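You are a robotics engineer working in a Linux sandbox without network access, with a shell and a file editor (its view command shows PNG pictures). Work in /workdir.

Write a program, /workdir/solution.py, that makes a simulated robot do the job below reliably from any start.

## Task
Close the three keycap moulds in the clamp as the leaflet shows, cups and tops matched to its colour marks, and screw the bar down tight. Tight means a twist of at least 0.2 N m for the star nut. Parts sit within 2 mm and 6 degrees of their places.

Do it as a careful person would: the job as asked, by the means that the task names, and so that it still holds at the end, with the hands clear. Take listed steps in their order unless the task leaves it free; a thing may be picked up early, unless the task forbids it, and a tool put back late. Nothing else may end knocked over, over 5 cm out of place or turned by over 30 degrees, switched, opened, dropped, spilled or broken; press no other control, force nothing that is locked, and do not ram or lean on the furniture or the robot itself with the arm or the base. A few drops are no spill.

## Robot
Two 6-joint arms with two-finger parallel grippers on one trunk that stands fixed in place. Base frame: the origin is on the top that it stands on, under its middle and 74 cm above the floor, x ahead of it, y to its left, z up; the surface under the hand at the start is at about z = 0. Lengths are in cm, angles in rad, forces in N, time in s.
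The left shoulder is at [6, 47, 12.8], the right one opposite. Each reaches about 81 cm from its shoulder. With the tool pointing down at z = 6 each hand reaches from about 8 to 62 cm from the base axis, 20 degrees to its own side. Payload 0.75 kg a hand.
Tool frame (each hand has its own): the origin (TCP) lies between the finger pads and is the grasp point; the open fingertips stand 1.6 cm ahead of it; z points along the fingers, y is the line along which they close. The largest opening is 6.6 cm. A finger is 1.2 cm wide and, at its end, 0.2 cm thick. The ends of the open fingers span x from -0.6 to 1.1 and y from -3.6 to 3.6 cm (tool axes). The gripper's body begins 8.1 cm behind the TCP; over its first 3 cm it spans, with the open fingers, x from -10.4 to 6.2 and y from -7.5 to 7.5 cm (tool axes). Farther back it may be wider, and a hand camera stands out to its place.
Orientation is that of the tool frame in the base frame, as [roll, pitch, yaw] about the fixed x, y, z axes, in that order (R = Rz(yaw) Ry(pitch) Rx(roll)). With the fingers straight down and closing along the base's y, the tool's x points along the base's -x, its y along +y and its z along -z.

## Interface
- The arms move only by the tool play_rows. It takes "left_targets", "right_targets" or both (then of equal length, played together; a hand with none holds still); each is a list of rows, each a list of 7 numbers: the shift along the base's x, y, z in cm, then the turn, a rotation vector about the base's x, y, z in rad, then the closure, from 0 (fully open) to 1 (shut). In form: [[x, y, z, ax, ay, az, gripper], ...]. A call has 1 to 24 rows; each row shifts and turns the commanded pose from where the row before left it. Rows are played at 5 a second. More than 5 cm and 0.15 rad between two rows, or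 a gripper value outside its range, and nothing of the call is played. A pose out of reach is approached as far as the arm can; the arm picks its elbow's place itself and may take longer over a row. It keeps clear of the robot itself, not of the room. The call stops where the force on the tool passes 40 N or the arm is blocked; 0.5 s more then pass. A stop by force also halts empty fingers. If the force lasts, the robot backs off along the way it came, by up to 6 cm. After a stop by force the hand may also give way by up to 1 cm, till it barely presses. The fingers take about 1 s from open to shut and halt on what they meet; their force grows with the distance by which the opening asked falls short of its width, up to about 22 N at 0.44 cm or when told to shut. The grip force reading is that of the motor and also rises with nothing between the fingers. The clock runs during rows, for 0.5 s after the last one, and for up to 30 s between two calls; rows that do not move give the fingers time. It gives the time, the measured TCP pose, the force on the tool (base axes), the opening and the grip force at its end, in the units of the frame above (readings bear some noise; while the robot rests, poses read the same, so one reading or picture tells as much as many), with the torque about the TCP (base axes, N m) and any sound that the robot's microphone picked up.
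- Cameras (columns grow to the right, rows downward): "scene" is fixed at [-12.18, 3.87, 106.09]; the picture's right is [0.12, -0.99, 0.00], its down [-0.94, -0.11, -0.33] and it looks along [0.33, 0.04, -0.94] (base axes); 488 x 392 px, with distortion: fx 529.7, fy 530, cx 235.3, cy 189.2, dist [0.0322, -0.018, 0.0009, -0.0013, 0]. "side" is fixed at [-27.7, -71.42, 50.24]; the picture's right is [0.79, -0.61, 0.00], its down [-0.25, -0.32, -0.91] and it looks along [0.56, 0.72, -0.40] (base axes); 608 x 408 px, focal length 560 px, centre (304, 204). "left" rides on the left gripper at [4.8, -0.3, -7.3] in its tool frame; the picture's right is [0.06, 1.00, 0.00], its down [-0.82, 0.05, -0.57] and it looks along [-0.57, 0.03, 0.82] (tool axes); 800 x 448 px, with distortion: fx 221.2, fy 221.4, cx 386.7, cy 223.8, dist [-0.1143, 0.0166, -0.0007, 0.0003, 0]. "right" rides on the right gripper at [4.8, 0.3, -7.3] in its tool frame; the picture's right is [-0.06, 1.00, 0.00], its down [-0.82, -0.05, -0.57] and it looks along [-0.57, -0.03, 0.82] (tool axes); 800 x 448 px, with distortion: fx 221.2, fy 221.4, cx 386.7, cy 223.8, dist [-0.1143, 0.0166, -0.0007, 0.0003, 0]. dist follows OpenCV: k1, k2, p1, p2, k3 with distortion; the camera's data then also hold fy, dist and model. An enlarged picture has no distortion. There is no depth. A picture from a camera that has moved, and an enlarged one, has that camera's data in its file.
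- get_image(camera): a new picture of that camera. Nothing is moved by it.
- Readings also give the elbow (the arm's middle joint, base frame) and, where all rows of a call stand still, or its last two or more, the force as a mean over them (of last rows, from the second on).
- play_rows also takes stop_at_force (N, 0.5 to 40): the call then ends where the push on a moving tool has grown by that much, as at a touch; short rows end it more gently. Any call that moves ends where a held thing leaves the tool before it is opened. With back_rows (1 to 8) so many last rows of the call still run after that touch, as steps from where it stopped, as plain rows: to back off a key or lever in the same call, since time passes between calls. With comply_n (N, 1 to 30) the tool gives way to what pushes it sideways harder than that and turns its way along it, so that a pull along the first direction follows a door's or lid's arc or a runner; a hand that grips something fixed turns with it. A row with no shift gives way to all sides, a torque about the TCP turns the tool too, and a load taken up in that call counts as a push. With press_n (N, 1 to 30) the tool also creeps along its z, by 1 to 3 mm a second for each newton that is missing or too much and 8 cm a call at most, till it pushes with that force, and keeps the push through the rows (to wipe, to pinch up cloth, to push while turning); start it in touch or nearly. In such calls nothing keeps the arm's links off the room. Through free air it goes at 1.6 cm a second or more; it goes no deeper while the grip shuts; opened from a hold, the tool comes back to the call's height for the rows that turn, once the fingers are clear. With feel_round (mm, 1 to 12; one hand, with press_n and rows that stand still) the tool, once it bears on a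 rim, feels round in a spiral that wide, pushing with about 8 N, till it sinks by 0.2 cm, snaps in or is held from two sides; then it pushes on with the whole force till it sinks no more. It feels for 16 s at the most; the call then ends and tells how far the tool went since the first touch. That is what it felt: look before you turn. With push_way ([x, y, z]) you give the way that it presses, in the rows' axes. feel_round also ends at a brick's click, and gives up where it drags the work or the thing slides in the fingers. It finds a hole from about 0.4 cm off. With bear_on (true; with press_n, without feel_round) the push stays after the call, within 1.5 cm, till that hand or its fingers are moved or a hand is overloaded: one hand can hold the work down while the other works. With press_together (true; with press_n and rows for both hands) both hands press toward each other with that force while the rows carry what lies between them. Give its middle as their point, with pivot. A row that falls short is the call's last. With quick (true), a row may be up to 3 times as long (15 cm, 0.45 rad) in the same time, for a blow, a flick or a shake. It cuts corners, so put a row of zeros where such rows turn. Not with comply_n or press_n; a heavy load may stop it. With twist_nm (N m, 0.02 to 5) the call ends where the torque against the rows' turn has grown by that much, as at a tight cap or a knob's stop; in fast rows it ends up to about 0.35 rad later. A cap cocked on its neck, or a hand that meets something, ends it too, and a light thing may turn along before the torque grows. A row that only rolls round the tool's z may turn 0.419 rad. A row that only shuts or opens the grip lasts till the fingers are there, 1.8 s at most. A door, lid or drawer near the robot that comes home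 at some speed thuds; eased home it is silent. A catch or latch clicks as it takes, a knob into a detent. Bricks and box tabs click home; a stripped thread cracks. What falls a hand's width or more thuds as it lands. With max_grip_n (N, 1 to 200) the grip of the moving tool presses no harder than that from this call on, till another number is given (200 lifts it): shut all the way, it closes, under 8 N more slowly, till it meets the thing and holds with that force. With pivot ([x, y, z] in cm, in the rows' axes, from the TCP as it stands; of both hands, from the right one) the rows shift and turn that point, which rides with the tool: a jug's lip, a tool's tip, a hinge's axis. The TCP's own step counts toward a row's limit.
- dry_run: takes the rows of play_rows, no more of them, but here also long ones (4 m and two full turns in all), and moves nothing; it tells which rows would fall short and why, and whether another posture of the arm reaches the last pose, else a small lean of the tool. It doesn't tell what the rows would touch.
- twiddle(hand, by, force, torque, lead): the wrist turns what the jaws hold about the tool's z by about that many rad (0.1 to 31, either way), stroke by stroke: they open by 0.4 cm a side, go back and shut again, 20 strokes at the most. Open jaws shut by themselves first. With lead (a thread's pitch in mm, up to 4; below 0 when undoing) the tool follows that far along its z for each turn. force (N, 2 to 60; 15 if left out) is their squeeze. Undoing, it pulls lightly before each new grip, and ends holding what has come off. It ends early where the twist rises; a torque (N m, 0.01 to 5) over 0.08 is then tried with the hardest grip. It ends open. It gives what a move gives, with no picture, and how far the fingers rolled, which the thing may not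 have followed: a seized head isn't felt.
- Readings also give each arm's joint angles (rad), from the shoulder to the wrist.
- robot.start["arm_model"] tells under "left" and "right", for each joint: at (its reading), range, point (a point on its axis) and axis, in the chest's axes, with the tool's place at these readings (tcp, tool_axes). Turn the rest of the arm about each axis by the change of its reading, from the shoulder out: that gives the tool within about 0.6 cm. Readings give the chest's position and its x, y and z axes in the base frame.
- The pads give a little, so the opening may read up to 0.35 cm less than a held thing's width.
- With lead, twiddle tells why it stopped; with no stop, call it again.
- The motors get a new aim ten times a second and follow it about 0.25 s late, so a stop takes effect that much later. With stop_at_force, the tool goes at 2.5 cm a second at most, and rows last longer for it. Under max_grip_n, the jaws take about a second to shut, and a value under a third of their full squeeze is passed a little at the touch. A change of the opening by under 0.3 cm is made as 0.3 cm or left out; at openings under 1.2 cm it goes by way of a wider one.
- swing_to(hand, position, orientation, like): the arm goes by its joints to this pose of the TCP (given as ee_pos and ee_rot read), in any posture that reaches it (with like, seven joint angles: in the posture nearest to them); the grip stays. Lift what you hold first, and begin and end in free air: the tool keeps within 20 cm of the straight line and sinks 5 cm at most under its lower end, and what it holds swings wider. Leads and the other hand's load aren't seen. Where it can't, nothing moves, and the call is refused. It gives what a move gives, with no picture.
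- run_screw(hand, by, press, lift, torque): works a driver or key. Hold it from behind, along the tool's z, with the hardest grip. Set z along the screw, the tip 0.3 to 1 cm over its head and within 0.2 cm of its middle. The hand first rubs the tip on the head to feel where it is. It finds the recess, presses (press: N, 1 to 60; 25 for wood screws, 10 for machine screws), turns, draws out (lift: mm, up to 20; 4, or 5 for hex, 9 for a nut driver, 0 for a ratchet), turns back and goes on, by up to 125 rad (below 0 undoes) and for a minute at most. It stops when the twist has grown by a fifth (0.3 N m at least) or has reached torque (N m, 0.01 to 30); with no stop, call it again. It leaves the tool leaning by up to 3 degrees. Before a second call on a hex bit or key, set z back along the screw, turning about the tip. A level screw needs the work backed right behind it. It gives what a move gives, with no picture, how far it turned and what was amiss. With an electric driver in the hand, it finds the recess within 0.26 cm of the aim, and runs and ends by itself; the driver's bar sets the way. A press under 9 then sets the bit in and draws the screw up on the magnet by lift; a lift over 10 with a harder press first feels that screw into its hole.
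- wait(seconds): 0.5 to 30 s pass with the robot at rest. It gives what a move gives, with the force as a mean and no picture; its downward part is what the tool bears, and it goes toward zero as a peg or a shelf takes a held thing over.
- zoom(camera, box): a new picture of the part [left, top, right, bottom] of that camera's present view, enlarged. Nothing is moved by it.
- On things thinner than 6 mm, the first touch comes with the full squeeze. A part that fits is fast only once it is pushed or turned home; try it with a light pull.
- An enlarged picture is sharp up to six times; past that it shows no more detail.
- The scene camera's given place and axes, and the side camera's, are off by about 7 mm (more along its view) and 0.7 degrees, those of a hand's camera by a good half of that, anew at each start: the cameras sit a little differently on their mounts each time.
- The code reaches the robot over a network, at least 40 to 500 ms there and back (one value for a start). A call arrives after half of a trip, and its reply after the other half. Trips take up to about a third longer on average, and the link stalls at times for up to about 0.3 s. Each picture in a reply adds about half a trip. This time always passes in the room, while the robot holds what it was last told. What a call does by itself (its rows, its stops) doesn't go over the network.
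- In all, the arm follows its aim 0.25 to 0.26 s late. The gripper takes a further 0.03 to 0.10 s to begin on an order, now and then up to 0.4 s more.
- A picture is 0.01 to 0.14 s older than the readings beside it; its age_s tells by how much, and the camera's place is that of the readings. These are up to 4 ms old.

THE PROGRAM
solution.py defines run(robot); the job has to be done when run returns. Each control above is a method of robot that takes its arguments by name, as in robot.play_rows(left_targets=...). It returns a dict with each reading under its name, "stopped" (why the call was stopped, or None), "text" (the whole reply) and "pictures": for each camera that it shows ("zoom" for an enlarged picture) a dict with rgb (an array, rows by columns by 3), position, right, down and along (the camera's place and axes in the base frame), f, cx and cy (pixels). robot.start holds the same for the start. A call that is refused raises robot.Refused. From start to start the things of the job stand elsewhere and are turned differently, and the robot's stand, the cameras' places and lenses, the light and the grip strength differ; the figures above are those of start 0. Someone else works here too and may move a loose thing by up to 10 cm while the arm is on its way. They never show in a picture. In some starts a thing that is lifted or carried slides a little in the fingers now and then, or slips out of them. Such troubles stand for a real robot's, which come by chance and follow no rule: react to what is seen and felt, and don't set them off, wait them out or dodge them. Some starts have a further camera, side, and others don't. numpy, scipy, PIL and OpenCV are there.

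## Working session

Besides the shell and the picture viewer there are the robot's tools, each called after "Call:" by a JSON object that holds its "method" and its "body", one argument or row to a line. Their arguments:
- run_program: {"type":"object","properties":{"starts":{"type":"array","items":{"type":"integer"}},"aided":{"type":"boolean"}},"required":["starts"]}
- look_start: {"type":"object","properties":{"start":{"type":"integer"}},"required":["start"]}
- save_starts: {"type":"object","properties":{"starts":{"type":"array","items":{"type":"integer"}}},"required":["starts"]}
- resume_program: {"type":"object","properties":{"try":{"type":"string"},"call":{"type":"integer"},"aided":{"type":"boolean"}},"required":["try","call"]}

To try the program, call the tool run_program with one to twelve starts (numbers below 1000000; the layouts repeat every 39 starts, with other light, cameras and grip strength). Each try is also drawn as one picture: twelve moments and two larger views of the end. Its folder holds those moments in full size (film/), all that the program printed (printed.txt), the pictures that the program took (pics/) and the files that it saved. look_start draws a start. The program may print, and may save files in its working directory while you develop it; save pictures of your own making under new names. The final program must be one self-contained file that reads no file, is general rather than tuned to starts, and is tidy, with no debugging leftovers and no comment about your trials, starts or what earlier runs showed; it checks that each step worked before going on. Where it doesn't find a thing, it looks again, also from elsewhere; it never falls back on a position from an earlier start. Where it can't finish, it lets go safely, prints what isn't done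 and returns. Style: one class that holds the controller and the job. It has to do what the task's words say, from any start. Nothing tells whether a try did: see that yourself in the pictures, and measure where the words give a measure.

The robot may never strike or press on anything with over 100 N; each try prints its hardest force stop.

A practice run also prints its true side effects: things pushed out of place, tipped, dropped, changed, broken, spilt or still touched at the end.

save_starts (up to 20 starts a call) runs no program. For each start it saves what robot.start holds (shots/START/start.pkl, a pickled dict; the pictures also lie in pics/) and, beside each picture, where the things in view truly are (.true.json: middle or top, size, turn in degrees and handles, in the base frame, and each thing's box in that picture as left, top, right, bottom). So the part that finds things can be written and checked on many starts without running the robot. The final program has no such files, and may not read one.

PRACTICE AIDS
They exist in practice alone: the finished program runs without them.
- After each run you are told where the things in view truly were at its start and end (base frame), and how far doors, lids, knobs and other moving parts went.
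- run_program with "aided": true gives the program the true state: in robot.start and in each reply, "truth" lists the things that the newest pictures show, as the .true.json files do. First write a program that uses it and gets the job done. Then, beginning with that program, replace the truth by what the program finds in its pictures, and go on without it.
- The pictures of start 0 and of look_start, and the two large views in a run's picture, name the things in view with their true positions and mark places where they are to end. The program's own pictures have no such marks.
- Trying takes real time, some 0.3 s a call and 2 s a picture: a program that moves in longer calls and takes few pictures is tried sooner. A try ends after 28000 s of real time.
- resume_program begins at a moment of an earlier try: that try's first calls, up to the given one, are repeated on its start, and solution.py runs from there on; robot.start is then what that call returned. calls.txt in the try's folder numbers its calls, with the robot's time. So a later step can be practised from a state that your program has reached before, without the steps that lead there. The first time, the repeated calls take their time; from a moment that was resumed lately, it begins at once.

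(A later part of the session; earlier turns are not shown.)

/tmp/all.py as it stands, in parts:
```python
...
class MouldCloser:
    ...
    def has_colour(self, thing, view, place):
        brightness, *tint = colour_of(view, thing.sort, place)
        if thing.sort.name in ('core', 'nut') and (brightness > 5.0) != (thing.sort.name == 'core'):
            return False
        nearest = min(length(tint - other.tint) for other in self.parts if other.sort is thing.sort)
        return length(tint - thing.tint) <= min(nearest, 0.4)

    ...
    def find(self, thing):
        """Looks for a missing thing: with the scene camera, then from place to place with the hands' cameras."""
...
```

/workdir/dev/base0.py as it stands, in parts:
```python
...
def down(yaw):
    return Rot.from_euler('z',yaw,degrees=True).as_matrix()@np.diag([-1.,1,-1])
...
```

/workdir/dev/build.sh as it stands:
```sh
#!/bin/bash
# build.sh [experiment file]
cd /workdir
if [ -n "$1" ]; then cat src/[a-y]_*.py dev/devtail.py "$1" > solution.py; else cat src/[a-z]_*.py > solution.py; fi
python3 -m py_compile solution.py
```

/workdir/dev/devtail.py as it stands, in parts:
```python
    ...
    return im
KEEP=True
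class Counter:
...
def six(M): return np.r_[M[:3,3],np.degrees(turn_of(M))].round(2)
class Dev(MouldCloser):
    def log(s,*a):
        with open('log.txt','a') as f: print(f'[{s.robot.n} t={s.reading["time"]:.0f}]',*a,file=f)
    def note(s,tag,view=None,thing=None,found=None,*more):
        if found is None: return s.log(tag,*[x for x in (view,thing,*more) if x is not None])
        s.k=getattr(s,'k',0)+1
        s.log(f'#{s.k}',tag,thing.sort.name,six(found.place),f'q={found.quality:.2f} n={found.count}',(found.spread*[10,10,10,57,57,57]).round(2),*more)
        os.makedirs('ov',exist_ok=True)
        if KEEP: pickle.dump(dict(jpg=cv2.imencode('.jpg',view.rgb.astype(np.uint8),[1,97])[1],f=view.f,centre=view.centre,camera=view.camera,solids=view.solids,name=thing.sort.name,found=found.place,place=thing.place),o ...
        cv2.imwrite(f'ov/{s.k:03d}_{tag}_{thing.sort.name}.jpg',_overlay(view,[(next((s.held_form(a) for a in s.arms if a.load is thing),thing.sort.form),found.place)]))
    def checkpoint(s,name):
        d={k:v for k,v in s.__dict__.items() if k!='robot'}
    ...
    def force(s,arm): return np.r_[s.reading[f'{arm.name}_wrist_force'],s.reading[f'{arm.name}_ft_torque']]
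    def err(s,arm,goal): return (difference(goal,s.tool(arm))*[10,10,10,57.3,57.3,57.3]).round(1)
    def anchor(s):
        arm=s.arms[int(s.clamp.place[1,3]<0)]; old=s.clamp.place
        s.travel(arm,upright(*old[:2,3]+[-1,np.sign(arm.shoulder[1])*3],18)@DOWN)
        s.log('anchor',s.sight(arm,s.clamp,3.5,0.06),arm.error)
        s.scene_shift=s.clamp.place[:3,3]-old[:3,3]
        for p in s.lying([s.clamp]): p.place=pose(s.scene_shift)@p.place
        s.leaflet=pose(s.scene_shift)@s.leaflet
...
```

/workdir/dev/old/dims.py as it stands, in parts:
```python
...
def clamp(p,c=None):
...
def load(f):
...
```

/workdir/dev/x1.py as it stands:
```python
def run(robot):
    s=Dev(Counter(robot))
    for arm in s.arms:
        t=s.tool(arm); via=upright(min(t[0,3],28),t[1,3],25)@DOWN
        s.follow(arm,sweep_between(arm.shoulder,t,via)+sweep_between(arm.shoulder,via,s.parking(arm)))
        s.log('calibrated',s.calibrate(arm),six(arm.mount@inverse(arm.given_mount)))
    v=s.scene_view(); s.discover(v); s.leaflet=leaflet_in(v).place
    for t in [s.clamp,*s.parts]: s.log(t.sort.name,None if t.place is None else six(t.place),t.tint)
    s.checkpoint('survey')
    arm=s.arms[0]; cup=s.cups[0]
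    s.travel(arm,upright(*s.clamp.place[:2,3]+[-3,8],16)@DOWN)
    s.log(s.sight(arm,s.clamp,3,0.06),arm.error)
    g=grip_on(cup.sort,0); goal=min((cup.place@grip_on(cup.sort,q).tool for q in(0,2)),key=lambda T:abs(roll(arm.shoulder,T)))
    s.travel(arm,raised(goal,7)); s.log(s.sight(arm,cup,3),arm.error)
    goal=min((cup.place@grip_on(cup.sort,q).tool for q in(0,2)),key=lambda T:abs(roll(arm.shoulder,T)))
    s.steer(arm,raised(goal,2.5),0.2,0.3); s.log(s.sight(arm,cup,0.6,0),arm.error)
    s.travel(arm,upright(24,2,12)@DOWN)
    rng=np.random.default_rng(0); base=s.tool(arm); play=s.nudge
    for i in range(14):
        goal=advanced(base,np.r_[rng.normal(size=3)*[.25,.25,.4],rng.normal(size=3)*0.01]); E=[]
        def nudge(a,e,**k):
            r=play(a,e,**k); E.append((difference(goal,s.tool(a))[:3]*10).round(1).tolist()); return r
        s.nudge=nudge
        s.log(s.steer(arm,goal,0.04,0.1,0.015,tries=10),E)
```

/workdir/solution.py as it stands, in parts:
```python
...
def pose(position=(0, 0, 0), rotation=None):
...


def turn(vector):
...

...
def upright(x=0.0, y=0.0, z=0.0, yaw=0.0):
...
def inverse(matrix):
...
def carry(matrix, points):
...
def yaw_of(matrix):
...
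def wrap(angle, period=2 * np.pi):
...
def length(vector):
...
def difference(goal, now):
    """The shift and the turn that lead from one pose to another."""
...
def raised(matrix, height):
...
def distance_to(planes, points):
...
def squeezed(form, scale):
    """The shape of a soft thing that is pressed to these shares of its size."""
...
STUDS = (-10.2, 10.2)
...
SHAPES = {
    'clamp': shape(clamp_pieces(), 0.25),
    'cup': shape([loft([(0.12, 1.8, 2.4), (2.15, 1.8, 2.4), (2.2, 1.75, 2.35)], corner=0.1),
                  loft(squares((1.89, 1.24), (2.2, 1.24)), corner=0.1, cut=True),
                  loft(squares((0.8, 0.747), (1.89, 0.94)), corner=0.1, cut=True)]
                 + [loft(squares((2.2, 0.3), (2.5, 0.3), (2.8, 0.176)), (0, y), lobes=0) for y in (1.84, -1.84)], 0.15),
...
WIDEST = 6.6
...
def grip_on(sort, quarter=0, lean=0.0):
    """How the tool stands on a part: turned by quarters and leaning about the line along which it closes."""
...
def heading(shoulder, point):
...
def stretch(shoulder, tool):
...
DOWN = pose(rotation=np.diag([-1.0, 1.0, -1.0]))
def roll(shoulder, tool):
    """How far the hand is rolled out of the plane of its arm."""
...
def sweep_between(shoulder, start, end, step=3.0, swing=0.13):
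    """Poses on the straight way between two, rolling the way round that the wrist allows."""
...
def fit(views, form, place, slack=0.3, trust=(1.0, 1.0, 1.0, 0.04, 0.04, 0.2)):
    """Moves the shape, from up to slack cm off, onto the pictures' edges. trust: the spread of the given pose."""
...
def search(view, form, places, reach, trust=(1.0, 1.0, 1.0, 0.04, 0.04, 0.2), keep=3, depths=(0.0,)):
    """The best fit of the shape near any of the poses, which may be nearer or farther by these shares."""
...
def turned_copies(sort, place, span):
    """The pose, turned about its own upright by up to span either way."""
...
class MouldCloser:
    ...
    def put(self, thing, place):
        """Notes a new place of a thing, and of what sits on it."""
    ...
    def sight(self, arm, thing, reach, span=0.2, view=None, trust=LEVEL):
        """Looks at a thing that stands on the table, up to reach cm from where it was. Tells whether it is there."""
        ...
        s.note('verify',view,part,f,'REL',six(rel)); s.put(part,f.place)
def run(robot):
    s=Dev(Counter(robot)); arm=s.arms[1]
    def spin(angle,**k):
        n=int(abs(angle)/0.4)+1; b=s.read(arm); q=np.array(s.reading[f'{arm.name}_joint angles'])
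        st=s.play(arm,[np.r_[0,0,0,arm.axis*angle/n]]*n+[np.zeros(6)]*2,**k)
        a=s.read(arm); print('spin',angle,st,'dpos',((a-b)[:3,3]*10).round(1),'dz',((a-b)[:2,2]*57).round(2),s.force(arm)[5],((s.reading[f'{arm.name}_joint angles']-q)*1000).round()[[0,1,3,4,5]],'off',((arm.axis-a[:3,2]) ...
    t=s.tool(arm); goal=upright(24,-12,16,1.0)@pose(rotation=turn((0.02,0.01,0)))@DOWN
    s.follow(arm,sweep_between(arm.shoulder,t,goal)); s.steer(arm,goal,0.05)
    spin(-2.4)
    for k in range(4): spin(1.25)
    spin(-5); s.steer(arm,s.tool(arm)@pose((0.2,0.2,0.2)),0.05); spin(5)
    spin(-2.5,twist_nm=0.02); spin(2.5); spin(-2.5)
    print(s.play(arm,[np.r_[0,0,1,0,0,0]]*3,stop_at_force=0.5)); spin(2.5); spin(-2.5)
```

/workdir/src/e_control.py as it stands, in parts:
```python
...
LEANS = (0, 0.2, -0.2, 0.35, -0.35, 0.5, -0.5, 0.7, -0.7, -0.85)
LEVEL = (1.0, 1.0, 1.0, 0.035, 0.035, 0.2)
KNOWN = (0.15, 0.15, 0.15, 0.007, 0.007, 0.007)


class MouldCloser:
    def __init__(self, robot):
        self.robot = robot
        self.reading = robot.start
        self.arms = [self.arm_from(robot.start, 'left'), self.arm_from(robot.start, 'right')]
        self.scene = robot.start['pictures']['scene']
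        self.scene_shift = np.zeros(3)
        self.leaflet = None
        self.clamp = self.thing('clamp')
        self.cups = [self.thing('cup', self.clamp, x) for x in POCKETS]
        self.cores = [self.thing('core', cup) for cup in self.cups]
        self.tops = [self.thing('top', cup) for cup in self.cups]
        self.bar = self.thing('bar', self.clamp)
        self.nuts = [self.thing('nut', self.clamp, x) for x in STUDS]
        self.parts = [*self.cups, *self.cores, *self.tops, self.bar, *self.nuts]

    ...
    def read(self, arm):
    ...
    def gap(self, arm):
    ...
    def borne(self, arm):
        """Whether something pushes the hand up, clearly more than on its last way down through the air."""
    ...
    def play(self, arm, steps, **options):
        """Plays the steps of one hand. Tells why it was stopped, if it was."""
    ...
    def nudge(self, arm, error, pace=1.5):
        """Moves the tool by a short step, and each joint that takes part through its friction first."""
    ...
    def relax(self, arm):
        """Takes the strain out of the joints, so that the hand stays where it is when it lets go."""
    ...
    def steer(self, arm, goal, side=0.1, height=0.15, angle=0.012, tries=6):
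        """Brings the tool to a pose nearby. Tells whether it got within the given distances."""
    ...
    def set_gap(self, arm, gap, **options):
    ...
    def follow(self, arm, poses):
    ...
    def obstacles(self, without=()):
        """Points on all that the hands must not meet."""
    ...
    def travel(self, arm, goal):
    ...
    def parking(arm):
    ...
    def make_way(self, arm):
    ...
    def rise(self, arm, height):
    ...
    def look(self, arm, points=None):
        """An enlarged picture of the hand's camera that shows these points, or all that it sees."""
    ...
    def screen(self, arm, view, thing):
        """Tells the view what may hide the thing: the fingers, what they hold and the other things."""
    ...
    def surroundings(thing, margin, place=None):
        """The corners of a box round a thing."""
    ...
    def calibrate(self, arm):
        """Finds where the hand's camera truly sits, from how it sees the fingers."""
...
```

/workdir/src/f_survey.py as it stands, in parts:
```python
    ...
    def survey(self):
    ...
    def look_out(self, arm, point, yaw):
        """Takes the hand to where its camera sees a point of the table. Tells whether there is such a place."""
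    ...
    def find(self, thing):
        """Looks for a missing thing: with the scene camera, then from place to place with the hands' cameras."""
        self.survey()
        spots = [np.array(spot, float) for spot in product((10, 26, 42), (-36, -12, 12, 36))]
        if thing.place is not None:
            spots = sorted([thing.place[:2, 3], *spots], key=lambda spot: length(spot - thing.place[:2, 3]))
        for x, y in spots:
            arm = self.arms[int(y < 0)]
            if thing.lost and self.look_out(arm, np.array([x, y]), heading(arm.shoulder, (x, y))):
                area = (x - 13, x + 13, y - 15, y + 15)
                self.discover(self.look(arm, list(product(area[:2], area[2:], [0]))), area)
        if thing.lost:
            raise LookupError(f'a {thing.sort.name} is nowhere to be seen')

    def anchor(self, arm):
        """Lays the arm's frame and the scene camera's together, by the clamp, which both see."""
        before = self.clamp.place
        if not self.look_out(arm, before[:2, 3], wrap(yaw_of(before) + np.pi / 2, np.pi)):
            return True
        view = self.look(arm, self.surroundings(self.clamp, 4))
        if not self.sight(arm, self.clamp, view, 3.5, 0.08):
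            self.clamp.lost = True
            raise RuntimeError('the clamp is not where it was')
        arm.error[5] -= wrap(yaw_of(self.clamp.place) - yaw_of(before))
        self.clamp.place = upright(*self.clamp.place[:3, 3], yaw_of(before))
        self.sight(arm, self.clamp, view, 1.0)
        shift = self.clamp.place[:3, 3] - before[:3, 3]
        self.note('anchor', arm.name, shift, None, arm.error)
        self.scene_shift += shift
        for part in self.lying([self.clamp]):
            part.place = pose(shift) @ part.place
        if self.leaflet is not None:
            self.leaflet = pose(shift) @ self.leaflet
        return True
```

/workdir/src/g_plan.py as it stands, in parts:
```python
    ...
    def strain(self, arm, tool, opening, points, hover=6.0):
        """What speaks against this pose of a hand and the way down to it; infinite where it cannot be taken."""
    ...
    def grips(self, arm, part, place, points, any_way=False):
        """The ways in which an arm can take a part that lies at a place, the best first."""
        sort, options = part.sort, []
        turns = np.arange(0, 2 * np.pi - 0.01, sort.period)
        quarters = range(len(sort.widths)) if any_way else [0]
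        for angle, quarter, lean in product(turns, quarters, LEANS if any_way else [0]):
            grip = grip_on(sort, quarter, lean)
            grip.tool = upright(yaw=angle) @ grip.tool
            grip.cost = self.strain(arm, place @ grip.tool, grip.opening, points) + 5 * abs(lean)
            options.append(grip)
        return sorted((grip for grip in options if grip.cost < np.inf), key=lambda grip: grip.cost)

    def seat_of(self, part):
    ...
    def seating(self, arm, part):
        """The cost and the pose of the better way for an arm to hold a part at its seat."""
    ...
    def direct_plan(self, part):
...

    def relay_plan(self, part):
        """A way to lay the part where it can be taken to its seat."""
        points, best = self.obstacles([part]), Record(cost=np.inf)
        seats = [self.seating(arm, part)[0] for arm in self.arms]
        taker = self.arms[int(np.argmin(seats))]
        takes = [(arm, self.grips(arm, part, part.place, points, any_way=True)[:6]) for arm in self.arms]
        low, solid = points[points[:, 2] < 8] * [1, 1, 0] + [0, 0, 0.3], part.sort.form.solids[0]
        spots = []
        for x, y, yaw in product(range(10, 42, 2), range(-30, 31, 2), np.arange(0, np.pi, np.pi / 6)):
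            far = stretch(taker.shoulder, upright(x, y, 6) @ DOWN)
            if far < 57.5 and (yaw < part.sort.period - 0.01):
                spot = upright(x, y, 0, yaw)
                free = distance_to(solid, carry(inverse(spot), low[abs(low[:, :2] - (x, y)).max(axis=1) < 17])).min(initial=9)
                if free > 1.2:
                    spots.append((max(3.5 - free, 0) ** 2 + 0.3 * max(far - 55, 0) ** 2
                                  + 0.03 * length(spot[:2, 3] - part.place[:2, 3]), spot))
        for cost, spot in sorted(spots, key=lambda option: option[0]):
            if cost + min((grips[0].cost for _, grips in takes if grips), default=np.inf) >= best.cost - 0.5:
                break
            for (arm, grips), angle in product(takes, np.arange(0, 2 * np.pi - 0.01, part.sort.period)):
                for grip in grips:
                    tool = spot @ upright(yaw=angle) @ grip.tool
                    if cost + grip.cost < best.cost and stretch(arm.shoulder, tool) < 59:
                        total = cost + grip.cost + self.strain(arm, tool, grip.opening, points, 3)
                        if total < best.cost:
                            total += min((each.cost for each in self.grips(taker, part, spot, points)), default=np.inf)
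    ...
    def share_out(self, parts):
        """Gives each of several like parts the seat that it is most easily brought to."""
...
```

```bash
cd /workdir && python3 - <<'EOF'
s=open('src/g_plan.py').read()
s=s.replace("""            grip.cost = self.strain(arm, place @ grip.tool, grip.opening, points) + 5 * abs(lean)
            options.append(grip)
""","""            strain, grip.opening = min((self.strain(arm, place @ grip.tool, opening, points) + extra, opening)
                                       for extra, opening in ((0, grip.opening), (0.7, grip.width + 0.8)))
            grip.cost = strain + 5 * abs(lean)
            options.append(grip)
""")
open('src/g_plan.py','w').write(s)
EOF
cat > src/h_parts.py <<'EOF'

    # ------------------------------------------------------------ taking a part

    def holds(self, arm):
        return 0.6 * arm.plan.grip.width < self.gap(arm) < 1.45 * arm.plan.grip.width

    def held_form(self, arm):
        """The shape of what the hand holds; cups and tops give in the grip."""
        sort, grip = arm.load.sort, arm.plan.grip
        share = min((self.gap(arm) + 0.08) / grip.width, 1) if sort.name in ('cup', 'top') else 1
        return squeezed(sort.form, (share, 1, 1) if grip.quarter else (1, share, 1))

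    def look_at_seat(self, arm, part, *more):
        seat = self.seat_of(part)
        return self.look(arm, np.vstack([carry(seat, list(product((-4, 4), (-4, 4), (-seat[2, 3], 1.5)))), *more]))

    def sight_on_clamp(self, arm, part, reach):
        """Finds a part that stands on the clamp, in its seat or not. Tells whether it is there."""
        view = self.look_at_seat(arm, part, self.surroundings(part, reach) if part is not self.bar else part.place[:3, 3])
        self.sight(arm, self.clamp, view, reach, 0.02, LEVEL if reach > 1 else NEAR)
        places = [part.place, self.seat_of(part) @ upright(yaw=self.turns_off_seat(part, part.place))]
        found = search(self.screen(arm, view, part), part.sort.form, places, reach, LOOSE)
        self.note('on clamp', view, part, found, 'REL', self.rel(part, found.place))
        if found.quality < 0.55:
            return False
        self.put(part, found.place)
        return True

    def locate(self, arm, part, reach, span=0.0):
        """Finds a part near where it was, or notes that it is lost."""
        if part.place[2, 3] > 0.5:
            part.lost = not self.sight_on_clamp(arm, part, reach)
        else:
            view = self.look(arm, self.surroundings(part, reach + 0.4))
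            part.lost = not (self.sight(arm, part, view, reach, span)
                             and self.has_colour(part, self.screen(arm, view, part), part.place))
        if part.lost:
            raise RuntimeError(f'the {part.sort.name} is not where it was')

    def pick(self, part, plan):
        arm, grip = plan.arm, plan.grip
        self.make_way(arm)
        self.travel(arm, raised(part.place @ grip.tool, 6))
        self.set_gap(arm, WIDEST)
        self.locate(arm, part, 2.5, 0.2)
        self.set_gap(arm, grip.opening)
        self.steer(arm, raised(part.place @ grip.tool, part.sort.height - part.sort.tips + 0.9), 0.2, 0.3, 0.02)
        self.locate(arm, part, 0.7)
        goal = part.place @ grip.tool
        self.steer(arm, raised(goal, part.sort.height - part.sort.tips + 0.4), 0.15, 0.6, 0.02, tries=3)
        self.steer(arm, raised(goal, 0.4), 0.12, 0.3, 0.02, tries=3)
        self.steer(arm, goal, 0.1, 0.1, 0.02, tries=4)
        self.note('at grip', self.err(arm, goal), self.force(arm))
        self.set_gap(arm, 0)
        self.note('gap', self.gap(arm), self.reading[f'{arm.name}_finger_force'])
        arm.load, arm.plan, arm.hold, part.seated = part, plan, inverse(self.tool(arm)) @ part.place, False
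        self.rise(arm, 3)
        self.check_hold(arm, self.look(arm, self.surroundings(part, 0.8, self.tool(arm) @ arm.hold)))

    def check_hold(self, arm, view):
        """Measures how the part sits between the fingers."""
        part, tool = arm.load, self.tool(arm, view.read)
        views, form, held = [self.screen(arm, view, part)], self.held_form(arm), tool @ arm.hold
        found = search(view, form, [held], 0.5, LOOSE)
        if found.quality < 0.7:
            swung = [held @ pose(rotation=turn(held[:3, :3].T @ tool[:3, 1] * angle)) for angle in np.arange(-0.6, 0.7, 0.1)]
            found = max(found, search(view, form, swung, 1.2, LOOSE, depths=(-0.08, 0, 0.08)), key=lambda each: each.quality)
        if part is self.bar:
            end = min(STUDS, key=lambda x: carry(arm.hold, (x, 0, 0))[0])
            views.append(self.screen(arm, self.look(arm, carry(found.place, [(end - 2, -2, 1), (end + 2, 2, 1)])), part))
            found = fit(views, form, found.place, 0.4, LOOSE)
        self.note('hold', view, part, found, np.round(difference(inverse(tool) @ found.place, arm.hold) * [10, 10, 10, 57, 57, 57], 1))
        if found.quality < 0.5:
            raise RuntimeError(f'the {part.sort.name} cannot be made out between the fingers')
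        arm.hold = inverse(tool) @ found.place

    # ------------------------------------------------------------ setting it down

    def sink(self, arm, height):
        """Goes straight down through the air, and notes what the force reads on that way."""
        self.nudge(arm, np.r_[0, 0, -height, 0, 0, 0])
        arm.free = self.reading[f'{arm.name}_wrist_force'][2]

    def lower(self, arm, goal, beyond=0.3):
        """Lowers the tool in short steps, kept over the goal, till it is borne. Gives its height over the goal."""
        error, stalls = difference(goal, self.tool(arm)), 0
        while error[2] < beyond - 0.05 and stalls < 3 and not self.borne(arm):
            before = error[2]
            drop = min(beyond - error[2], 0.4 if length(error[:2]) < 0.12 else 0.2)
            stopped = self.nudge(arm, np.r_[error[:2] * 0.7, -drop, error[3:] * 0.5])
            error = difference(goal, self.tool(arm))
            stalls = 3 if stopped else stalls + 1 if error[2] - before < 0.06 else 0
            self.note('lower', self.err(arm, goal), self.force(arm))
        return -error[2]

    def let_go(self, arm):
        part = arm.load
        self.relax(arm)
        part.place, arm.load = self.tool(arm) @ arm.hold, None
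        self.set_gap(arm, arm.plan.grip.width + 0.8)
        self.rise(arm, 3.5)

    def lay_down(self, arm, spot):
        """Lays the held part on the table; spot is the pose that it is to have there."""
        part = arm.load
        self.travel(arm, raised(spot @ inverse(arm.hold), 2.2))
        self.check_hold(arm, self.look(arm, self.surroundings(part, 0.8, self.tool(arm) @ arm.hold)))
        goal = spot @ inverse(arm.hold)
        self.steer(arm, raised(goal, 2.0), 0.3, 0.3, 0.02, tries=2)
        self.sink(arm, 0.8)
        self.lower(arm, goal, 1.0)
        self.let_go(arm)
        part.place = upright(*part.place[:2, 3], 0, yaw_of(part.place))

    def turns_off_seat(self, part, place):
        """The turn from the seat to the nearest pose in which the part fits there as well."""
        yaw = wrap(yaw_of(place) - yaw_of(self.seat_of(part)))
        return yaw if part.sort.name == 'nut' else yaw - wrap(yaw, part.sort.period)

    def aim(self, arm, first=False):
        """Looks at the held part and its seat. Gives the pose of the tool that seats it, if the clamp is seen."""
        part = arm.load
        view = self.look_at_seat(arm, part, self.surroundings(part, 0.4, self.tool(arm) @ arm.hold))
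        self.check_hold(arm, view)
        if not self.sight(arm, self.clamp, view, *((2.0, 0.04) if first else (0.4, 0.0, KNOWN))) and first:
            return None
        if part.bearer is not self.clamp:
            found = fit([self.screen(arm, view, part.bearer)], SHAPES['cup'], part.bearer.place, 0.15, IN_POCKET)
            self.note('bearer', view, part.bearer, found, self.rel(part.bearer, found.place))
            self.put(part.bearer, found.place)
        return self.seat_of(part) @ upright(yaw=self.turns_off_seat(part, self.tool(arm) @ arm.hold)) @ inverse(arm.hold)

    def hover(self, arm):
        """Brings the part to just above its seat, by way of a place from which the seat can be seen."""
        part = arm.load
        cost, tool = self.seating(arm, part)
        if cost == np.inf:
            return False
        above = part.sort.entry + 1.6
        for aside in PEEKS.get(part.sort.name, ((0, 0, -1), (-1, 0, -5))):
            self.travel(arm, raised(tool, above) @ pose(aside))
            goal = self.aim(arm, first=True)
            if goal is not None:
                self.steer(arm, raised(goal, above), 0.25, 0.25, 0.02, tries=2)
                self.sink(arm, 0.8)
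                return True
        self.clamp.lost = True
        raise RuntimeError('the clamp is not where it was')

    def insert(self, arm):
        """Lowers the hovering part into its seat, trying again beside it. Tells whether it went in."""
        entry = arm.load.sort.entry
        for shift in (0, 0.2, -0.2, 0.4, -0.4, 0.1, -0.1, 0.3, -0.3, 0.6, -0.6) if arm.load is self.bar else [0] * 5:
            goal = self.aim(arm) @ pose((shift, 0, 0))
            self.steer(arm, raised(goal, entry + 0.45), 0.07, 0.15, 0.006, tries=10)
            self.note('hovering', shift, None, None, self.err(arm, goal), self.force(arm), arm.free)
            if self.lower(arm, goal) < 0.4 * min(entry, 1.5):
                return True
            self.relax(arm)
            self.steer(arm, raised(goal, entry + 0.8), 0.3, 0.25, 0.03)
        return False

    def sits(self, part):
        """Whether the part, as last seen, is in its seat."""
        seat = self.seat_of(part) @ upright(yaw=self.turns_off_seat(part, part.place))
        error = difference(part.place, seat)
        slack = 2.5 if part is self.bar else 1
        return length(error[:2]) < 0.25 * slack and error[2] < 0.18 * slack and length(error[3:]) < 0.1

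    def attempt(self, part):
        """Takes a part one step on its way: to where it is better taken, or into its seat."""
        for thing in (self.clamp, part):
            if thing.lost:
                self.find(thing)
        arm = next((arm for arm in self.arms if arm.load is part), None)
        if arm is None:
            plan = self.plan(part)
            self.note('PLAN', part.sort.name, None, None, plan.cost, plan.cost < np.inf and (plan.arm.name, plan.grip.lean, plan.spot is not None))
            if plan.cost == np.inf:
                part.lost = True
                raise RuntimeError(f'neither hand can get at the {part.sort.name}')
            self.pick(part, plan)
            arm = plan.arm
        if arm.plan.spot is not None:
            self.lay_down(arm, arm.plan.tool @ inverse(arm.plan.grip.tool))
        elif self.hover(arm) and self.insert(arm):
            self.let_go(arm)
            self.set_gap(arm, WIDEST)
            self.locate(arm, part, 0.5)
            part.seated = self.sits(part)
        else:
            self.put_aside(arm)

    def put_aside(self, arm):
        """Lays the held part on a free piece of the table."""
        part, points = arm.load, self.obstacles()
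        for _, spot in self.free_spots(arm, part, points):
            for angle in np.arange(0, 2 * np.pi - 0.01, part.sort.period):
                turned = spot @ upright(yaw=angle)
                if self.strain(arm, turned @ arm.plan.grip.tool, arm.plan.grip.opening, points, 3) < 3:
                    return self.lay_down(arm, turned)
        raise LookupError(f'there is no room to lay the {part.sort.name} down')

    def recover(self):
        """After a mishap: notes what the hands have lost, and takes them up out of the work."""
        for arm in self.arms:
            if arm.load and not self.holds(arm):
                arm.load.place, arm.load.lost, arm.load = upright(*self.tool(arm)[:2, 3]), True, None
            if self.tool(arm)[2, 3] < 11:
                if not arm.load and arm.closure == 1:
                    self.set_gap(arm, arm.plan.grip.width + 0.8)
                self.rise(arm, 12 - self.tool(arm)[2, 3])

    def persist(self, step, done, what, tries=10):
        """Repeats a step, through mishaps, till it is done."""
        for _ in range(tries):
            try:
                step()
            except RuntimeError as mishap:
                print(f'Trying again: {mishap}.')
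                self.note('MISHAP', mishap)
                self.recover()
            if done():
                return
        raise LookupError(f'{what} did not succeed in {tries} tries')
EOF
python3 - <<'EOF'
s=open('/workdir/src/g_plan.py').read()
a=s.index("    def relay_plan("); b=s.index("        for cost, spot in sorted(spots")
s=s[:a]+'''    def free_spots(self, arm, part, points):
        """Free places on the table that an arm reaches, with their costs, the best first."""
        low, solid, spots = points[points[:, 2] < 8] * [1, 1, 0] + [0, 0, 0.3], part.sort.form.solids[0], []
        for x, y, yaw in product(range(10, 42, 2), range(-30, 31, 2), np.arange(0, part.sort.period - 0.01, np.pi / 6)):
            far, spot = stretch(arm.shoulder, upright(x, y, 6) @ DOWN), upright(x, y, 0, yaw)
            if far < 57.5:
                near = low[abs(low[:, :2] - (x, y)).max(axis=1) < 17]
                free = distance_to(solid, carry(inverse(spot), near)).min(initial=9)
                if free > 1.2:
                    spots.append((max(3.5 - free, 0) ** 2 + 0.3 * max(far - 55, 0) ** 2
                                  + 0.03 * length(spot[:2, 3] - part.place[:2, 3]), spot))
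        return sorted(spots, key=lambda option: option[0])

    def relay_plan(self, part):
        """A way to lay the part where it can be taken to its seat."""
        points, best = self.obstacles([part]), Record(cost=np.inf)
        seats = [self.seating(arm, part)[0] for arm in self.arms]
        taker = self.arms[int(np.argmin(seats))]
        takes = [(arm, self.grips(arm, part, part.place, points, any_way=True)[:6]) for arm in self.arms]
        for cost, spot in self.free_spots(taker, part, points):
'''+s[s.index("            if cost + min((grips[0].cost"):]
open('/workdir/src/g_plan.py','w').write(s)
s=open('/workdir/src/e_control.py').read()
s=s.replace("""LEVEL = (1.0, 1.0, 1.0, 0.035, 0.035, 0.2)
KNOWN = (0.15, 0.15, 0.15, 0.007, 0.007, 0.007)
""","""PEEKS = {'bar': ((0, 4, 0), (0, -4, 0), (0, 5, -5)), 'nut': ((-2.3, 0, 0), (0, 0, -4))}

# How far a pose is trusted before a picture is taken: its spread along and about the base's axes.
LEVEL = (1.0, 1.0, 1.0, 0.035, 0.035, 0.2)
NEAR = (0.4, 0.4, 0.3, 0.012, 0.012, 0.03)
KNOWN = (0.15, 0.15, 0.15, 0.007, 0.007, 0.007)
LOOSE = (0.5, 0.5, 0.5, 0.1, 0.1, 0.1)
IN_POCKET = (0.1, 0.1, 0.02, 0.003, 0.003, 0.03)
""")
open('/workdir/src/e_control.py','w').write(s)
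EOF
cat > src/i_nuts.py <<'EOF'

    # ------------------------------------------------------------ screwing the nuts down

    def on_nut(self, arm, nut, angle):
        """The pose of the tool on a nut, rolled so far out of the plane of its arm."""
        centre = nut.place[:3, 3]
        return upright(*centre, heading(arm.shoulder, centre) + angle) @ grip_on(nut.sort).tool

    def strokes_for(self, nut):
        """The arm that best turns a nut, and the rolls between which it has room to."""
        points, options = self.obstacles([self.clamp, *self.parts]), []
        rolls = np.linspace(-2.6, 2.6, 27)
        for arm in self.arms:
            strains = [self.strain(arm, self.on_nut(arm, nut, angle), WIDEST, points, 3) for angle in rolls]
            options += [(max(strains[low:high + 1]) + 20 / (rolls[high] - rolls[low]), arm.name, rolls[high], rolls[low])
                        for low, high in combinations(range(len(rolls)), 2)]
        cost, name, start, end = min(options)
        if cost == np.inf:
            raise LookupError('neither hand has room to turn a nut')
        return self.arms[name == 'right'], start, end

    def spin(self, arm, angle, pace=0.4, **options):
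        """Rolls the tool about its own axis; a positive angle screws down."""
        count = int(abs(angle) / pace) + 1
        return self.play(arm, [np.r_[0, 0, 0, arm.axis * angle / count]] * count + [np.zeros(6)] * 2, **options)

    def sight_nut(self, arm, nut, reach):
        """Measures where a nut is on its stud, and where the clamp has got to."""
        view = self.look_at_seat(arm, nut, self.surroundings(nut, reach))
        if not self.sight(arm, self.clamp, view, reach, 0.04, LEVEL if reach > 1 else NEAR):
            self.clamp.lost = True
            raise RuntimeError('the clamp is not where it was')
        places = turned_copies(nut.sort, nut.place, 1)
        found = search(self.screen(arm, view, nut), nut.sort.form, places, 0.5, (0.3, 0.3, 0.3, 0.02, 0.02, 0.5))
        self.note('nut', view, nut, found, 'REL', self.rel(nut, found.place))
        if found.quality < 0.55:
            raise RuntimeError('a nut cannot be made out on its stud')
        nut.place = upright(*found.place[:3, 3], yaw_of(found.place))

    def screw(self, nut, twist=None):
        """Turns a nut, stroke by stroke: till it takes this twist or, with none, till it is just above the bar."""
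        if self.clamp.lost:
            self.find(self.clamp)
        arm, start, end = self.strokes_for(nut)
        self.note('SCREW', arm.name, start, None, end)
        self.make_way(arm)
        self.travel(arm, raised(self.on_nut(arm, nut, start), 3))
        self.set_gap(arm, WIDEST)
        self.sight_nut(arm, nut, 2.0)
        self.steer(arm, raised(self.on_nut(arm, nut, start), 1.5), 0.3, 0.3, 0.02, tries=2)
        for stroke in range(int(75 / (start - end))):
            self.sight_nut(arm, nut, 0.8)
            if twist is None and nut.place[2, 3] < 5.72:
                nut.down = True
                break
            goal = self.on_nut(arm, nut, roll(arm.shoulder, self.tool(arm)))
            self.steer(arm, goal, 0.06, 0.12, 0.01)
            self.set_gap(arm, 0)
            self.note('shut', self.err(arm, goal), self.gap(arm), None, self.force(arm))
            stopped = self.spin(arm, roll(arm.shoulder, self.tool(arm)) - end, twist_nm=twist or 0.2)
            self.note('spun', roll(arm.shoulder, self.tool(arm)), self.gap(arm), None, self.force(arm), (self.tool(arm) - goal)[:3, 3])
            self.checkpoint(f'stroke{self.robot.n}') if stopped else None; self.note
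            self.set_gap(arm, 5.5)
            if stopped:
                nut.down, nut.tight = True, twist is not None
                break
            self.spin(arm, roll(arm.shoulder, self.tool(arm)) - start)
        self.rise(arm, 4)
EOF
cat > src/j_job.py <<'EOF'

    # ------------------------------------------------------------ the job

    def get_ready(self):
        for arm in self.arms:
            start = self.tool(arm)
            back = upright(min(start[0, 3], 28), start[1, 3], 25) @ DOWN
            self.follow(arm, sweep_between(arm.shoulder, start, back) + sweep_between(arm.shoulder, back, self.parking(arm)))
            self.note('calibrated', self.calibrate(arm))
            self.calibrate(arm) if False else None; self.note
        self.find(self.clamp)
        for arm in self.arms:
            self.persist(lambda: self.anchor(arm), lambda: not self.clamp.lost, 'finding the clamp')

    def close_moulds(self):
        for group in (self.cups, self.cores, self.tops, [self.bar], self.nuts):
            for part in group:
                if part.lost:
                    self.find(part)
            if group is self.cores or group is self.nuts:
                self.share_out(group)
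            for part in sorted(group, key=lambda part: self.direct_plan(part).cost):
                self.persist(lambda: self.attempt(part), lambda: part.seated, f'seating a {part.sort.name}')
                self.note('SEATED', part.sort.name); self.checkpoint(f'{part.sort.name}{self.robot.n}')

    def tighten(self):
        second, first = sorted(self.nuts, key=lambda nut: nut.x)
        for nut in self.nuts:
            nut.down = nut.tight = False
        self.persist(lambda: self.screw(first), lambda: first.down, 'running a nut down', 3)
        for nut in (second, first):
            self.checkpoint(f'screw{self.robot.n}'); self.note
            self.persist(lambda: self.screw(nut, 0.3), lambda: nut.tight, 'tightening a nut', 3)

    def run(self):
        try:
            self.get_ready()
            self.close_moulds()
            self.tighten()
        except (LookupError, RuntimeError, self.robot.Refused) as trouble:
            print(f'Not done: {trouble}.')
EOF
cat > src/z_run.py <<'EOF'


def run(robot):
    MouldCloser(robot).run()
EOF
python3 - <<'EOF'
s=open('/workdir/dev/devtail.py').read()
a=s.index("    def anchor(s):")
s=s[:a]+'''    def rel(s,part,place): return six(inverse(s.seat_of(part)@upright(yaw=s.turns_off_seat(part,place)))@place)
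'''
s=s.replace("KEEP=True","KEEP=False")
s=s.replace("os.makedirs('ov',exist_ok=True)\n        if KEEP:","os.makedirs('ov',exist_ok=True)\n        if KEEP or found.quality<0.6:")
s=s.replace("        if found is None: return s.log(tag,*[x for x in (view,thing,*more) if x is not None])","        if not hasattr(found,'quality'): return s.log(tag,*[x for x in (view,thing,found,*more) if x is not None])")
open('/workdir/dev/devtail.py','w').write(s)
open('/workdir/dev/full.py','w').write('''def run(robot):
    s=Dev(Counter(robot)); s.run(); s.log('END')
''')
EOF
sed -i "s/^        self.reading = robot.start$/        self.reading = robot.start/" src/e_control.py; dev/build.sh dev/full.py && cd dev && python3 t_plan.py 21 17 0; python3 -m pyflakes ../solution.py 2>&1 | head
```

```text
21 2s top:r1(12,-6):l0 bar:l5
17 3s cor:l3 cor:r7/-0.85(40,-10):r0
0 6s cor:r6/0.5(14,0):r0 top:r3
python3.13: No module named pyflakes
```

```bash
cd /workdir && python3 - <<'EOF'
import re
def sub(f,a,b):
    s=open(f).read(); assert a in s,(f,a); open(f,'w').write(s.replace(a,b))
sub('src/h_parts.py',"self.set_gap(arm, arm.plan.grip.width + 0.8)\n                self.rise(arm, 12","self.set_gap(arm, self.gap(arm) + 1)\n                self.rise(arm, 12")
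sub('src/h_parts.py',"""        for thing in (self.clamp, part):
            if thing.lost:
                self.find(thing)
""","""        self.find(self.clamp)
        self.find(part)
""")
sub('src/f_survey.py',"""        self.survey()
        spots""","""        if thing.lost:
            self.survey()
        spots""")
sub('src/f_survey.py',"""        before = self.clamp.place
        if not self.look_out(arm, before[:2, 3], wrap(yaw_of(before) + np.pi / 2, np.pi)):
            return True
""","""        self.find(self.clamp)
        before = self.clamp.place
        if not self.look_out(arm, before[:2, 3], wrap(yaw_of(before) + np.pi / 2, np.pi)):
            return
""")
sub('src/f_survey.py',"""            self.leaflet = pose(shift) @ self.leaflet
        return True
""","""            self.leaflet = pose(shift) @ self.leaflet
""")
sub('src/i_nuts.py',"""        if self.clamp.lost:
            self.find(self.clamp)
""","""        self.find(self.clamp)
""")
sub('src/j_job.py',"""        self.find(self.clamp)
        for arm""","""        for arm""")
sub('src/j_job.py',"""                if part.lost:
                    self.find(part)
""","""                self.find(part)
""")
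sub('src/j_job.py',"""            self.calibrate(arm) if False else None; self.note
""","")
EOF
dev/build.sh dev/full.py
```

```text
(no output)
```

Call:
{"method": "run_program", "body": {
  "starts": [0,1,2,3]
}}

```text
start 0: the program ran to its end; ended at 1810 s after 1129 calls; force stops 0; side effects: none; picture: runs/030_start0/film.png
truly, at the start (base frame, cm): mould clamp middle [22.4, 1.2, 3.5], turned -83.0 degrees; mould cup middle [14.8, 19.9, 1.4], turned 65.0 degrees; mould cup middle [25.2, 21.3, 1.4], turned 45.0 degrees; mould cup middle [30.7, 34.8, 1.4], turned 29.0 degrees; stem core middle [8.3, -0.5, 1.2], turned 116.0 degrees; stem core middle [6.0, 11.1, 1.2], turned 48.0 degrees; stem core middle [13.4, -16.3, 1.2], turned 111.0 degrees; mould top middle [13.9, -25.1, 0.8], turned -84.0 degrees; mould top middle [39.1, -17.4, 0.8], turned -39.0 degrees; mould top middle [23.4, -16.9, 0.8], turned -98.0 degrees; pressure bar middle [32.6, 6.7, 0.5], turned -92.0 degrees; star nut middle [12.1, 8.0, 0.7], turned 99.0 degrees; star nut middle [43.6, -30.4, 0.7], turned -6.0 degrees; mould leaflet middle [47.8, 19.9, 13.3], turned -94.0 degrees; green t-shirt middle [69.6, -30.0, 0.2], its own corners (two of the hem, then the upper outer ends) [[87.9, -16.5, 0.2], [87.8, -43.4, 0.5], [60.9, -50.9, 0.3], [60.9, -9.1, 0.3]], the middle of its top edge [53.6, -30.0, 0.2], 100% lying open; volume knob middle [34.2, 45.1, 0.8], turned -90.0 degrees
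truly, at the end (base frame, cm): mould clamp middle [19.9, -1.5, 3.5], turned -95.0 degrees; mould cup middle [19.9, -1.5, 2.2], turned -95.0 degrees; mould cup middle [19.4, -7.5, 2.2], turned 85.0 degrees; mould cup middle [20.4, 4.5, 2.2], turned 85.0 degrees; stem core middle [19.5, -7.6, 3.1], turned 175.0 degrees; stem core middle [19.9, -1.5, 3.1], turned 85.0 degrees; mould top middle [19.4, -7.6, 3.8], turned -95.0 degrees; mould top middle [20.4, 4.4, 3.8], turned -95.0 degrees; mould top middle [19.9, -1.5, 3.8], turned -94.0 degrees; pressure bar middle [20.0, -1.6, 5.2], turned -95.0 degrees; star nut middle [20.8, 8.7, 6.4], turned -27.0 degrees; star nut middle [19.1, -11.7, 6.2], turned -153.0 degrees; pad switch middle [19.8, 54.7, 0.8], turned -91.0 degrees; pad switch middle [24.6, 54.7, 0.8], turned -84.0 degrees; pad switch middle [19.8, 59.5, 0.8], turned -96.0 degrees; pad switch middle [24.6, 59.5, 0.8], turned -89.0 degrees
Trying again: the clamp is not where it was.
Not done: a clamp is nowhere to be seen.

start 1: the program ran to its end; ended at 1159 s after 878 calls; force stops 12, the hardest at 48 N; side effects: cast nut is still touched; picture: runs/030_start1/film.png
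truly, at the start (base frame, cm): mould clamp middle [25.3, 5.0, 3.5], turned 80.0 degrees; mould cup middle [28.5, 32.1, 1.4], turned -115.0 degrees; mould cup middle [22.4, 21.6, 1.4], turned -33.0 degrees; mould cup middle [5.6, 18.3, 1.4], turned 83.0 degrees; stem core middle [16.1, 5.8, 1.2], turned -175.0 degrees; stem core middle [6.9, 7.3, 1.2], turned 120.0 degrees; stem core middle [10.8, 12.3, 1.2], turned 80.0 degrees; mould top middle [48.0, -18.8, 0.8], turned -24.0 degrees; mould top middle [18.0, -20.9, 0.8], turned -163.0 degrees; mould top middle [37.3, -8.8, 0.8], turned -136.0 degrees; pressure bar middle [35.0, 14.0, 0.5], turned -97.0 degrees; star nut middle [21.2, 27.7, 0.7], turned -91.0 degrees; star nut middle [9.2, -4.2, 0.7], turned -92.0 degrees; mould leaflet middle [50.4, 32.3, 13.3], turned -90.0 degrees; volume knob middle [34.2, 55.1, 0.8], turned -90.0 degrees; pad keycap middle [29.4, 55.1, 0.6], turned -88.0 degrees
truly, at the end (base frame, cm): mould clamp middle [24.0, 5.1, 3.5], turned 73.0 degrees; mould cup middle [23.9, 5.1, 2.2], turned -107.0 degrees; mould cup middle [25.7, 10.8, 2.2], turned -107.0 degrees; mould cup middle [22.2, -0.6, 2.2], turned 73.0 degrees; stem core middle [23.9, 5.2, 3.1], turned 163.0 degrees; stem core middle [25.7, 10.8, 3.1], turned -17.0 degrees; stem core middle [22.2, -0.5, 3.1], turned -17.0 degrees; mould top middle [25.7, 10.8, 3.8], turned -106.0 degrees; mould top middle [22.2, -0.6, 3.8], turned -107.0 degrees; mould top middle [24.0, 5.2, 3.8], turned -107.0 degrees; pressure bar middle [24.0, 5.1, 5.1], turned -107.0 degrees; star nut middle [27.0, 14.8, 6.8], turned -167.0 degrees; star nut middle [39.1, -36.8, 18.5], turned -44.0 degrees; pad switch middle [19.8, 55.1, 0.8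], turned -94.0 degrees; pad switch middle [24.6, 59.9, 0.8], turned -92.0 degrees; pad switch middle [19.8, 59.9, 0.8], turned -86.0 degrees
Trying again: the clamp is not where it was.
Trying again: the clamp is not where it was.
Trying again: the clamp is not where it was.
Trying again: the right hand was stopped on its way: stopped in row 24 (right hand): the force on the tool passed its limit at 40 N (the readings are from after the stop); the commanded pose is now the measured one.
Trying again: the right hand was stopped on its way: stopped in row 1 (right hand): the force on the tool passed its limit at 42 N (the readings are from after the stop); the commanded pose is now the measured one.
Trying again: the clamp is not where it was.
Trying again: the nut is not in the right hand.
Not done: a clamp is nowhere to be seen.

start 2: the program ran to its end; ended at 1770 s after 1170 calls; force stops 0; side effects: none; picture: runs/030_start2/film.png
truly, at the start (base frame, cm): mould clamp middle [25.0, 0.0, 3.5], turned -90.0 degrees; mould cup middle [16.7, 2.7, 1.4], turned 105.0 degrees; mould cup middle [26.9, 16.7, 1.4], turned -115.0 degrees; mould cup middle [34.5, 13.7, 1.4], turned 100.0 degrees; stem core middle [22.8, 33.4, 1.2], turned -81.0 degrees; stem core middle [28.3, -25.0, 1.2], turned -143.0 degrees; stem core middle [8.6, -12.5, 1.2], turned 39.0 degrees; mould top middle [17.4, -20.1, 0.8], turned -114.0 degrees; mould top middle [8.8, -3.4, 0.8], turned -171.0 degrees; mould top middle [17.6, 13.2, 0.8], turned 2.0 degrees; pressure bar middle [35.0, -7.0, 0.5], turned 88.0 degrees; star nut middle [31.7, 32.0, 0.7], turned 106.0 degrees; star nut middle [21.2, -26.9, 0.7], turned 98.0 degrees; mould leaflet middle [50.5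, 15.6, 13.3], turned -84.0 degrees; volume knob middle [34.2, 45.1, 0.8], turned -90.0 degrees; pad keycap middle [29.4, 45.1, 0.6], turned -88.0 degrees
truly, at the end (base frame, cm): mould clamp middle [25.7, -0.1, 3.5], turned -100.0 degrees; mould cup middle [25.7, 0.0, 2.2], turned 80.0 degrees; mould cup middle [24.7, -6.0, 2.2], turned 81.0 degrees; mould cup middle [26.7, 5.8, 2.2], turned 81.0 degrees; stem core middle [26.7, 5.8, 3.1], turned -99.0 degrees; stem core middle [24.6, -6.0, 3.1], turned -99.0 degrees; stem core middle [25.7, 0.0, 3.1], turned 80.0 degrees; mould top middle [24.7, -6.0, 3.8], turned -99.0 degrees; mould top middle [26.7, 5.8, 3.8], turned 81.0 degrees; mould top middle [25.8, 0.0, 3.8], turned -100.0 degrees; pressure bar middle [25.7, -0.1, 5.1], turned 80.0 degrees; star nut middle [27.4, 10.0, 6.3], turned 91.0 degrees; star nut middle [24.0, -10.1, 6.2], turned -25.0 degrees; volume knob middle [34.2, 45.1, 0.8], turned -90.0 degrees; pad keycap middle [29.4, 45.1, 0.6], turned -88.0 degrees; pad keycap middle [34.2, 49.9, 0.6], turned -93.0 degrees
Trying again: the clamp is not where it was.
Trying again: the clamp is not where it was.
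Trying again: the clamp is not where it was.
Trying again: the clamp is not where it was.
Trying again: the clamp is not where it was.
Trying again: the clamp is not where it was.
Not done: a clamp is nowhere to be seen.

start 3: the program ran to its end; ended at 1158 s after 922 calls; force stops 0; side effects: none; picture: runs/030_start3/film.png
truly, at the start (base frame, cm): mould clamp middle [26.1, -3.3, 3.5], turned -90.0 degrees; mould cup middle [15.8, 10.2, 1.4], turned -31.0 degrees; mould cup middle [24.7, 33.3, 1.4], turned 80.0 degrees; mould cup middle [19.8, 19.4, 1.4], turned -176.0 degrees; stem core middle [7.1, -7.8, 1.2], turned -99.0 degrees; stem core middle [9.6, 11.8, 1.2], turned 26.0 degrees; stem core middle [31.9, 20.6, 1.2], turned 84.0 degrees; mould top middle [16.3, -8.9, 0.8], turned -178.0 degrees; mould top middle [43.1, -22.2, 0.8], turned -18.0 degrees; mould top middle [32.0, -19.7, 0.8], turned 21.0 degrees; pressure bar middle [34.6, -3.6, 0.5], turned -93.0 degrees; star nut middle [31.7, 12.3, 0.7], turned 161.0 degrees; star nut middle [12.2, -18.0, 0.7], turned 162.0 degrees; mould leaflet middle [49.4, 13.5, 13.3], turned -94.0 degrees; volume knob middle [34.2, 45.1, 0.8], turned -90.0 degrees; pad keycap middle [29.4, 45.1, 0.6], turned -88.0 degrees
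truly, at the end (base frame, cm): mould clamp middle [25.4, -3.6, 3.5], turned -94.0 degrees; mould cup middle [25.4, -3.6, 2.2], turned -94.0 degrees; mould cup middle [25.0, -9.5, 2.2], turned 86.0 degrees; mould cup middle [25.8, 2.4, 2.2], turned 86.0 degrees; stem core middle [25.0, -9.5, 3.1], turned 176.0 degrees; stem core middle [25.8, 2.5, 3.1], turned 86.0 degrees; mould top middle [25.1, -9.5, 3.8], turned -94.0 degrees; mould top middle [25.8, 2.5, 3.8], turned -94.0 degrees; mould top middle [25.4, -3.6, 3.8], turned 86.0 degrees; pressure bar middle [25.3, -3.6, 5.1], turned -94.0 degrees; star nut middle [26.1, 6.6, 6.4], turned -52.0 degrees; star nut middle [24.7, -13.7, 6.2], turned -66.0 degrees; mould leaflet middle [49.4, 13.5, 13.3], turned -94.0 degrees; pad keycap middle [29.4, 45.1, 0.6], turned -88.0 degrees; pad switch middle [19.8, 45.1, 0.8], turned -94.0 degrees; volume knob middle [34.2, 45.1, 0.8], turned -90.0 degrees
```

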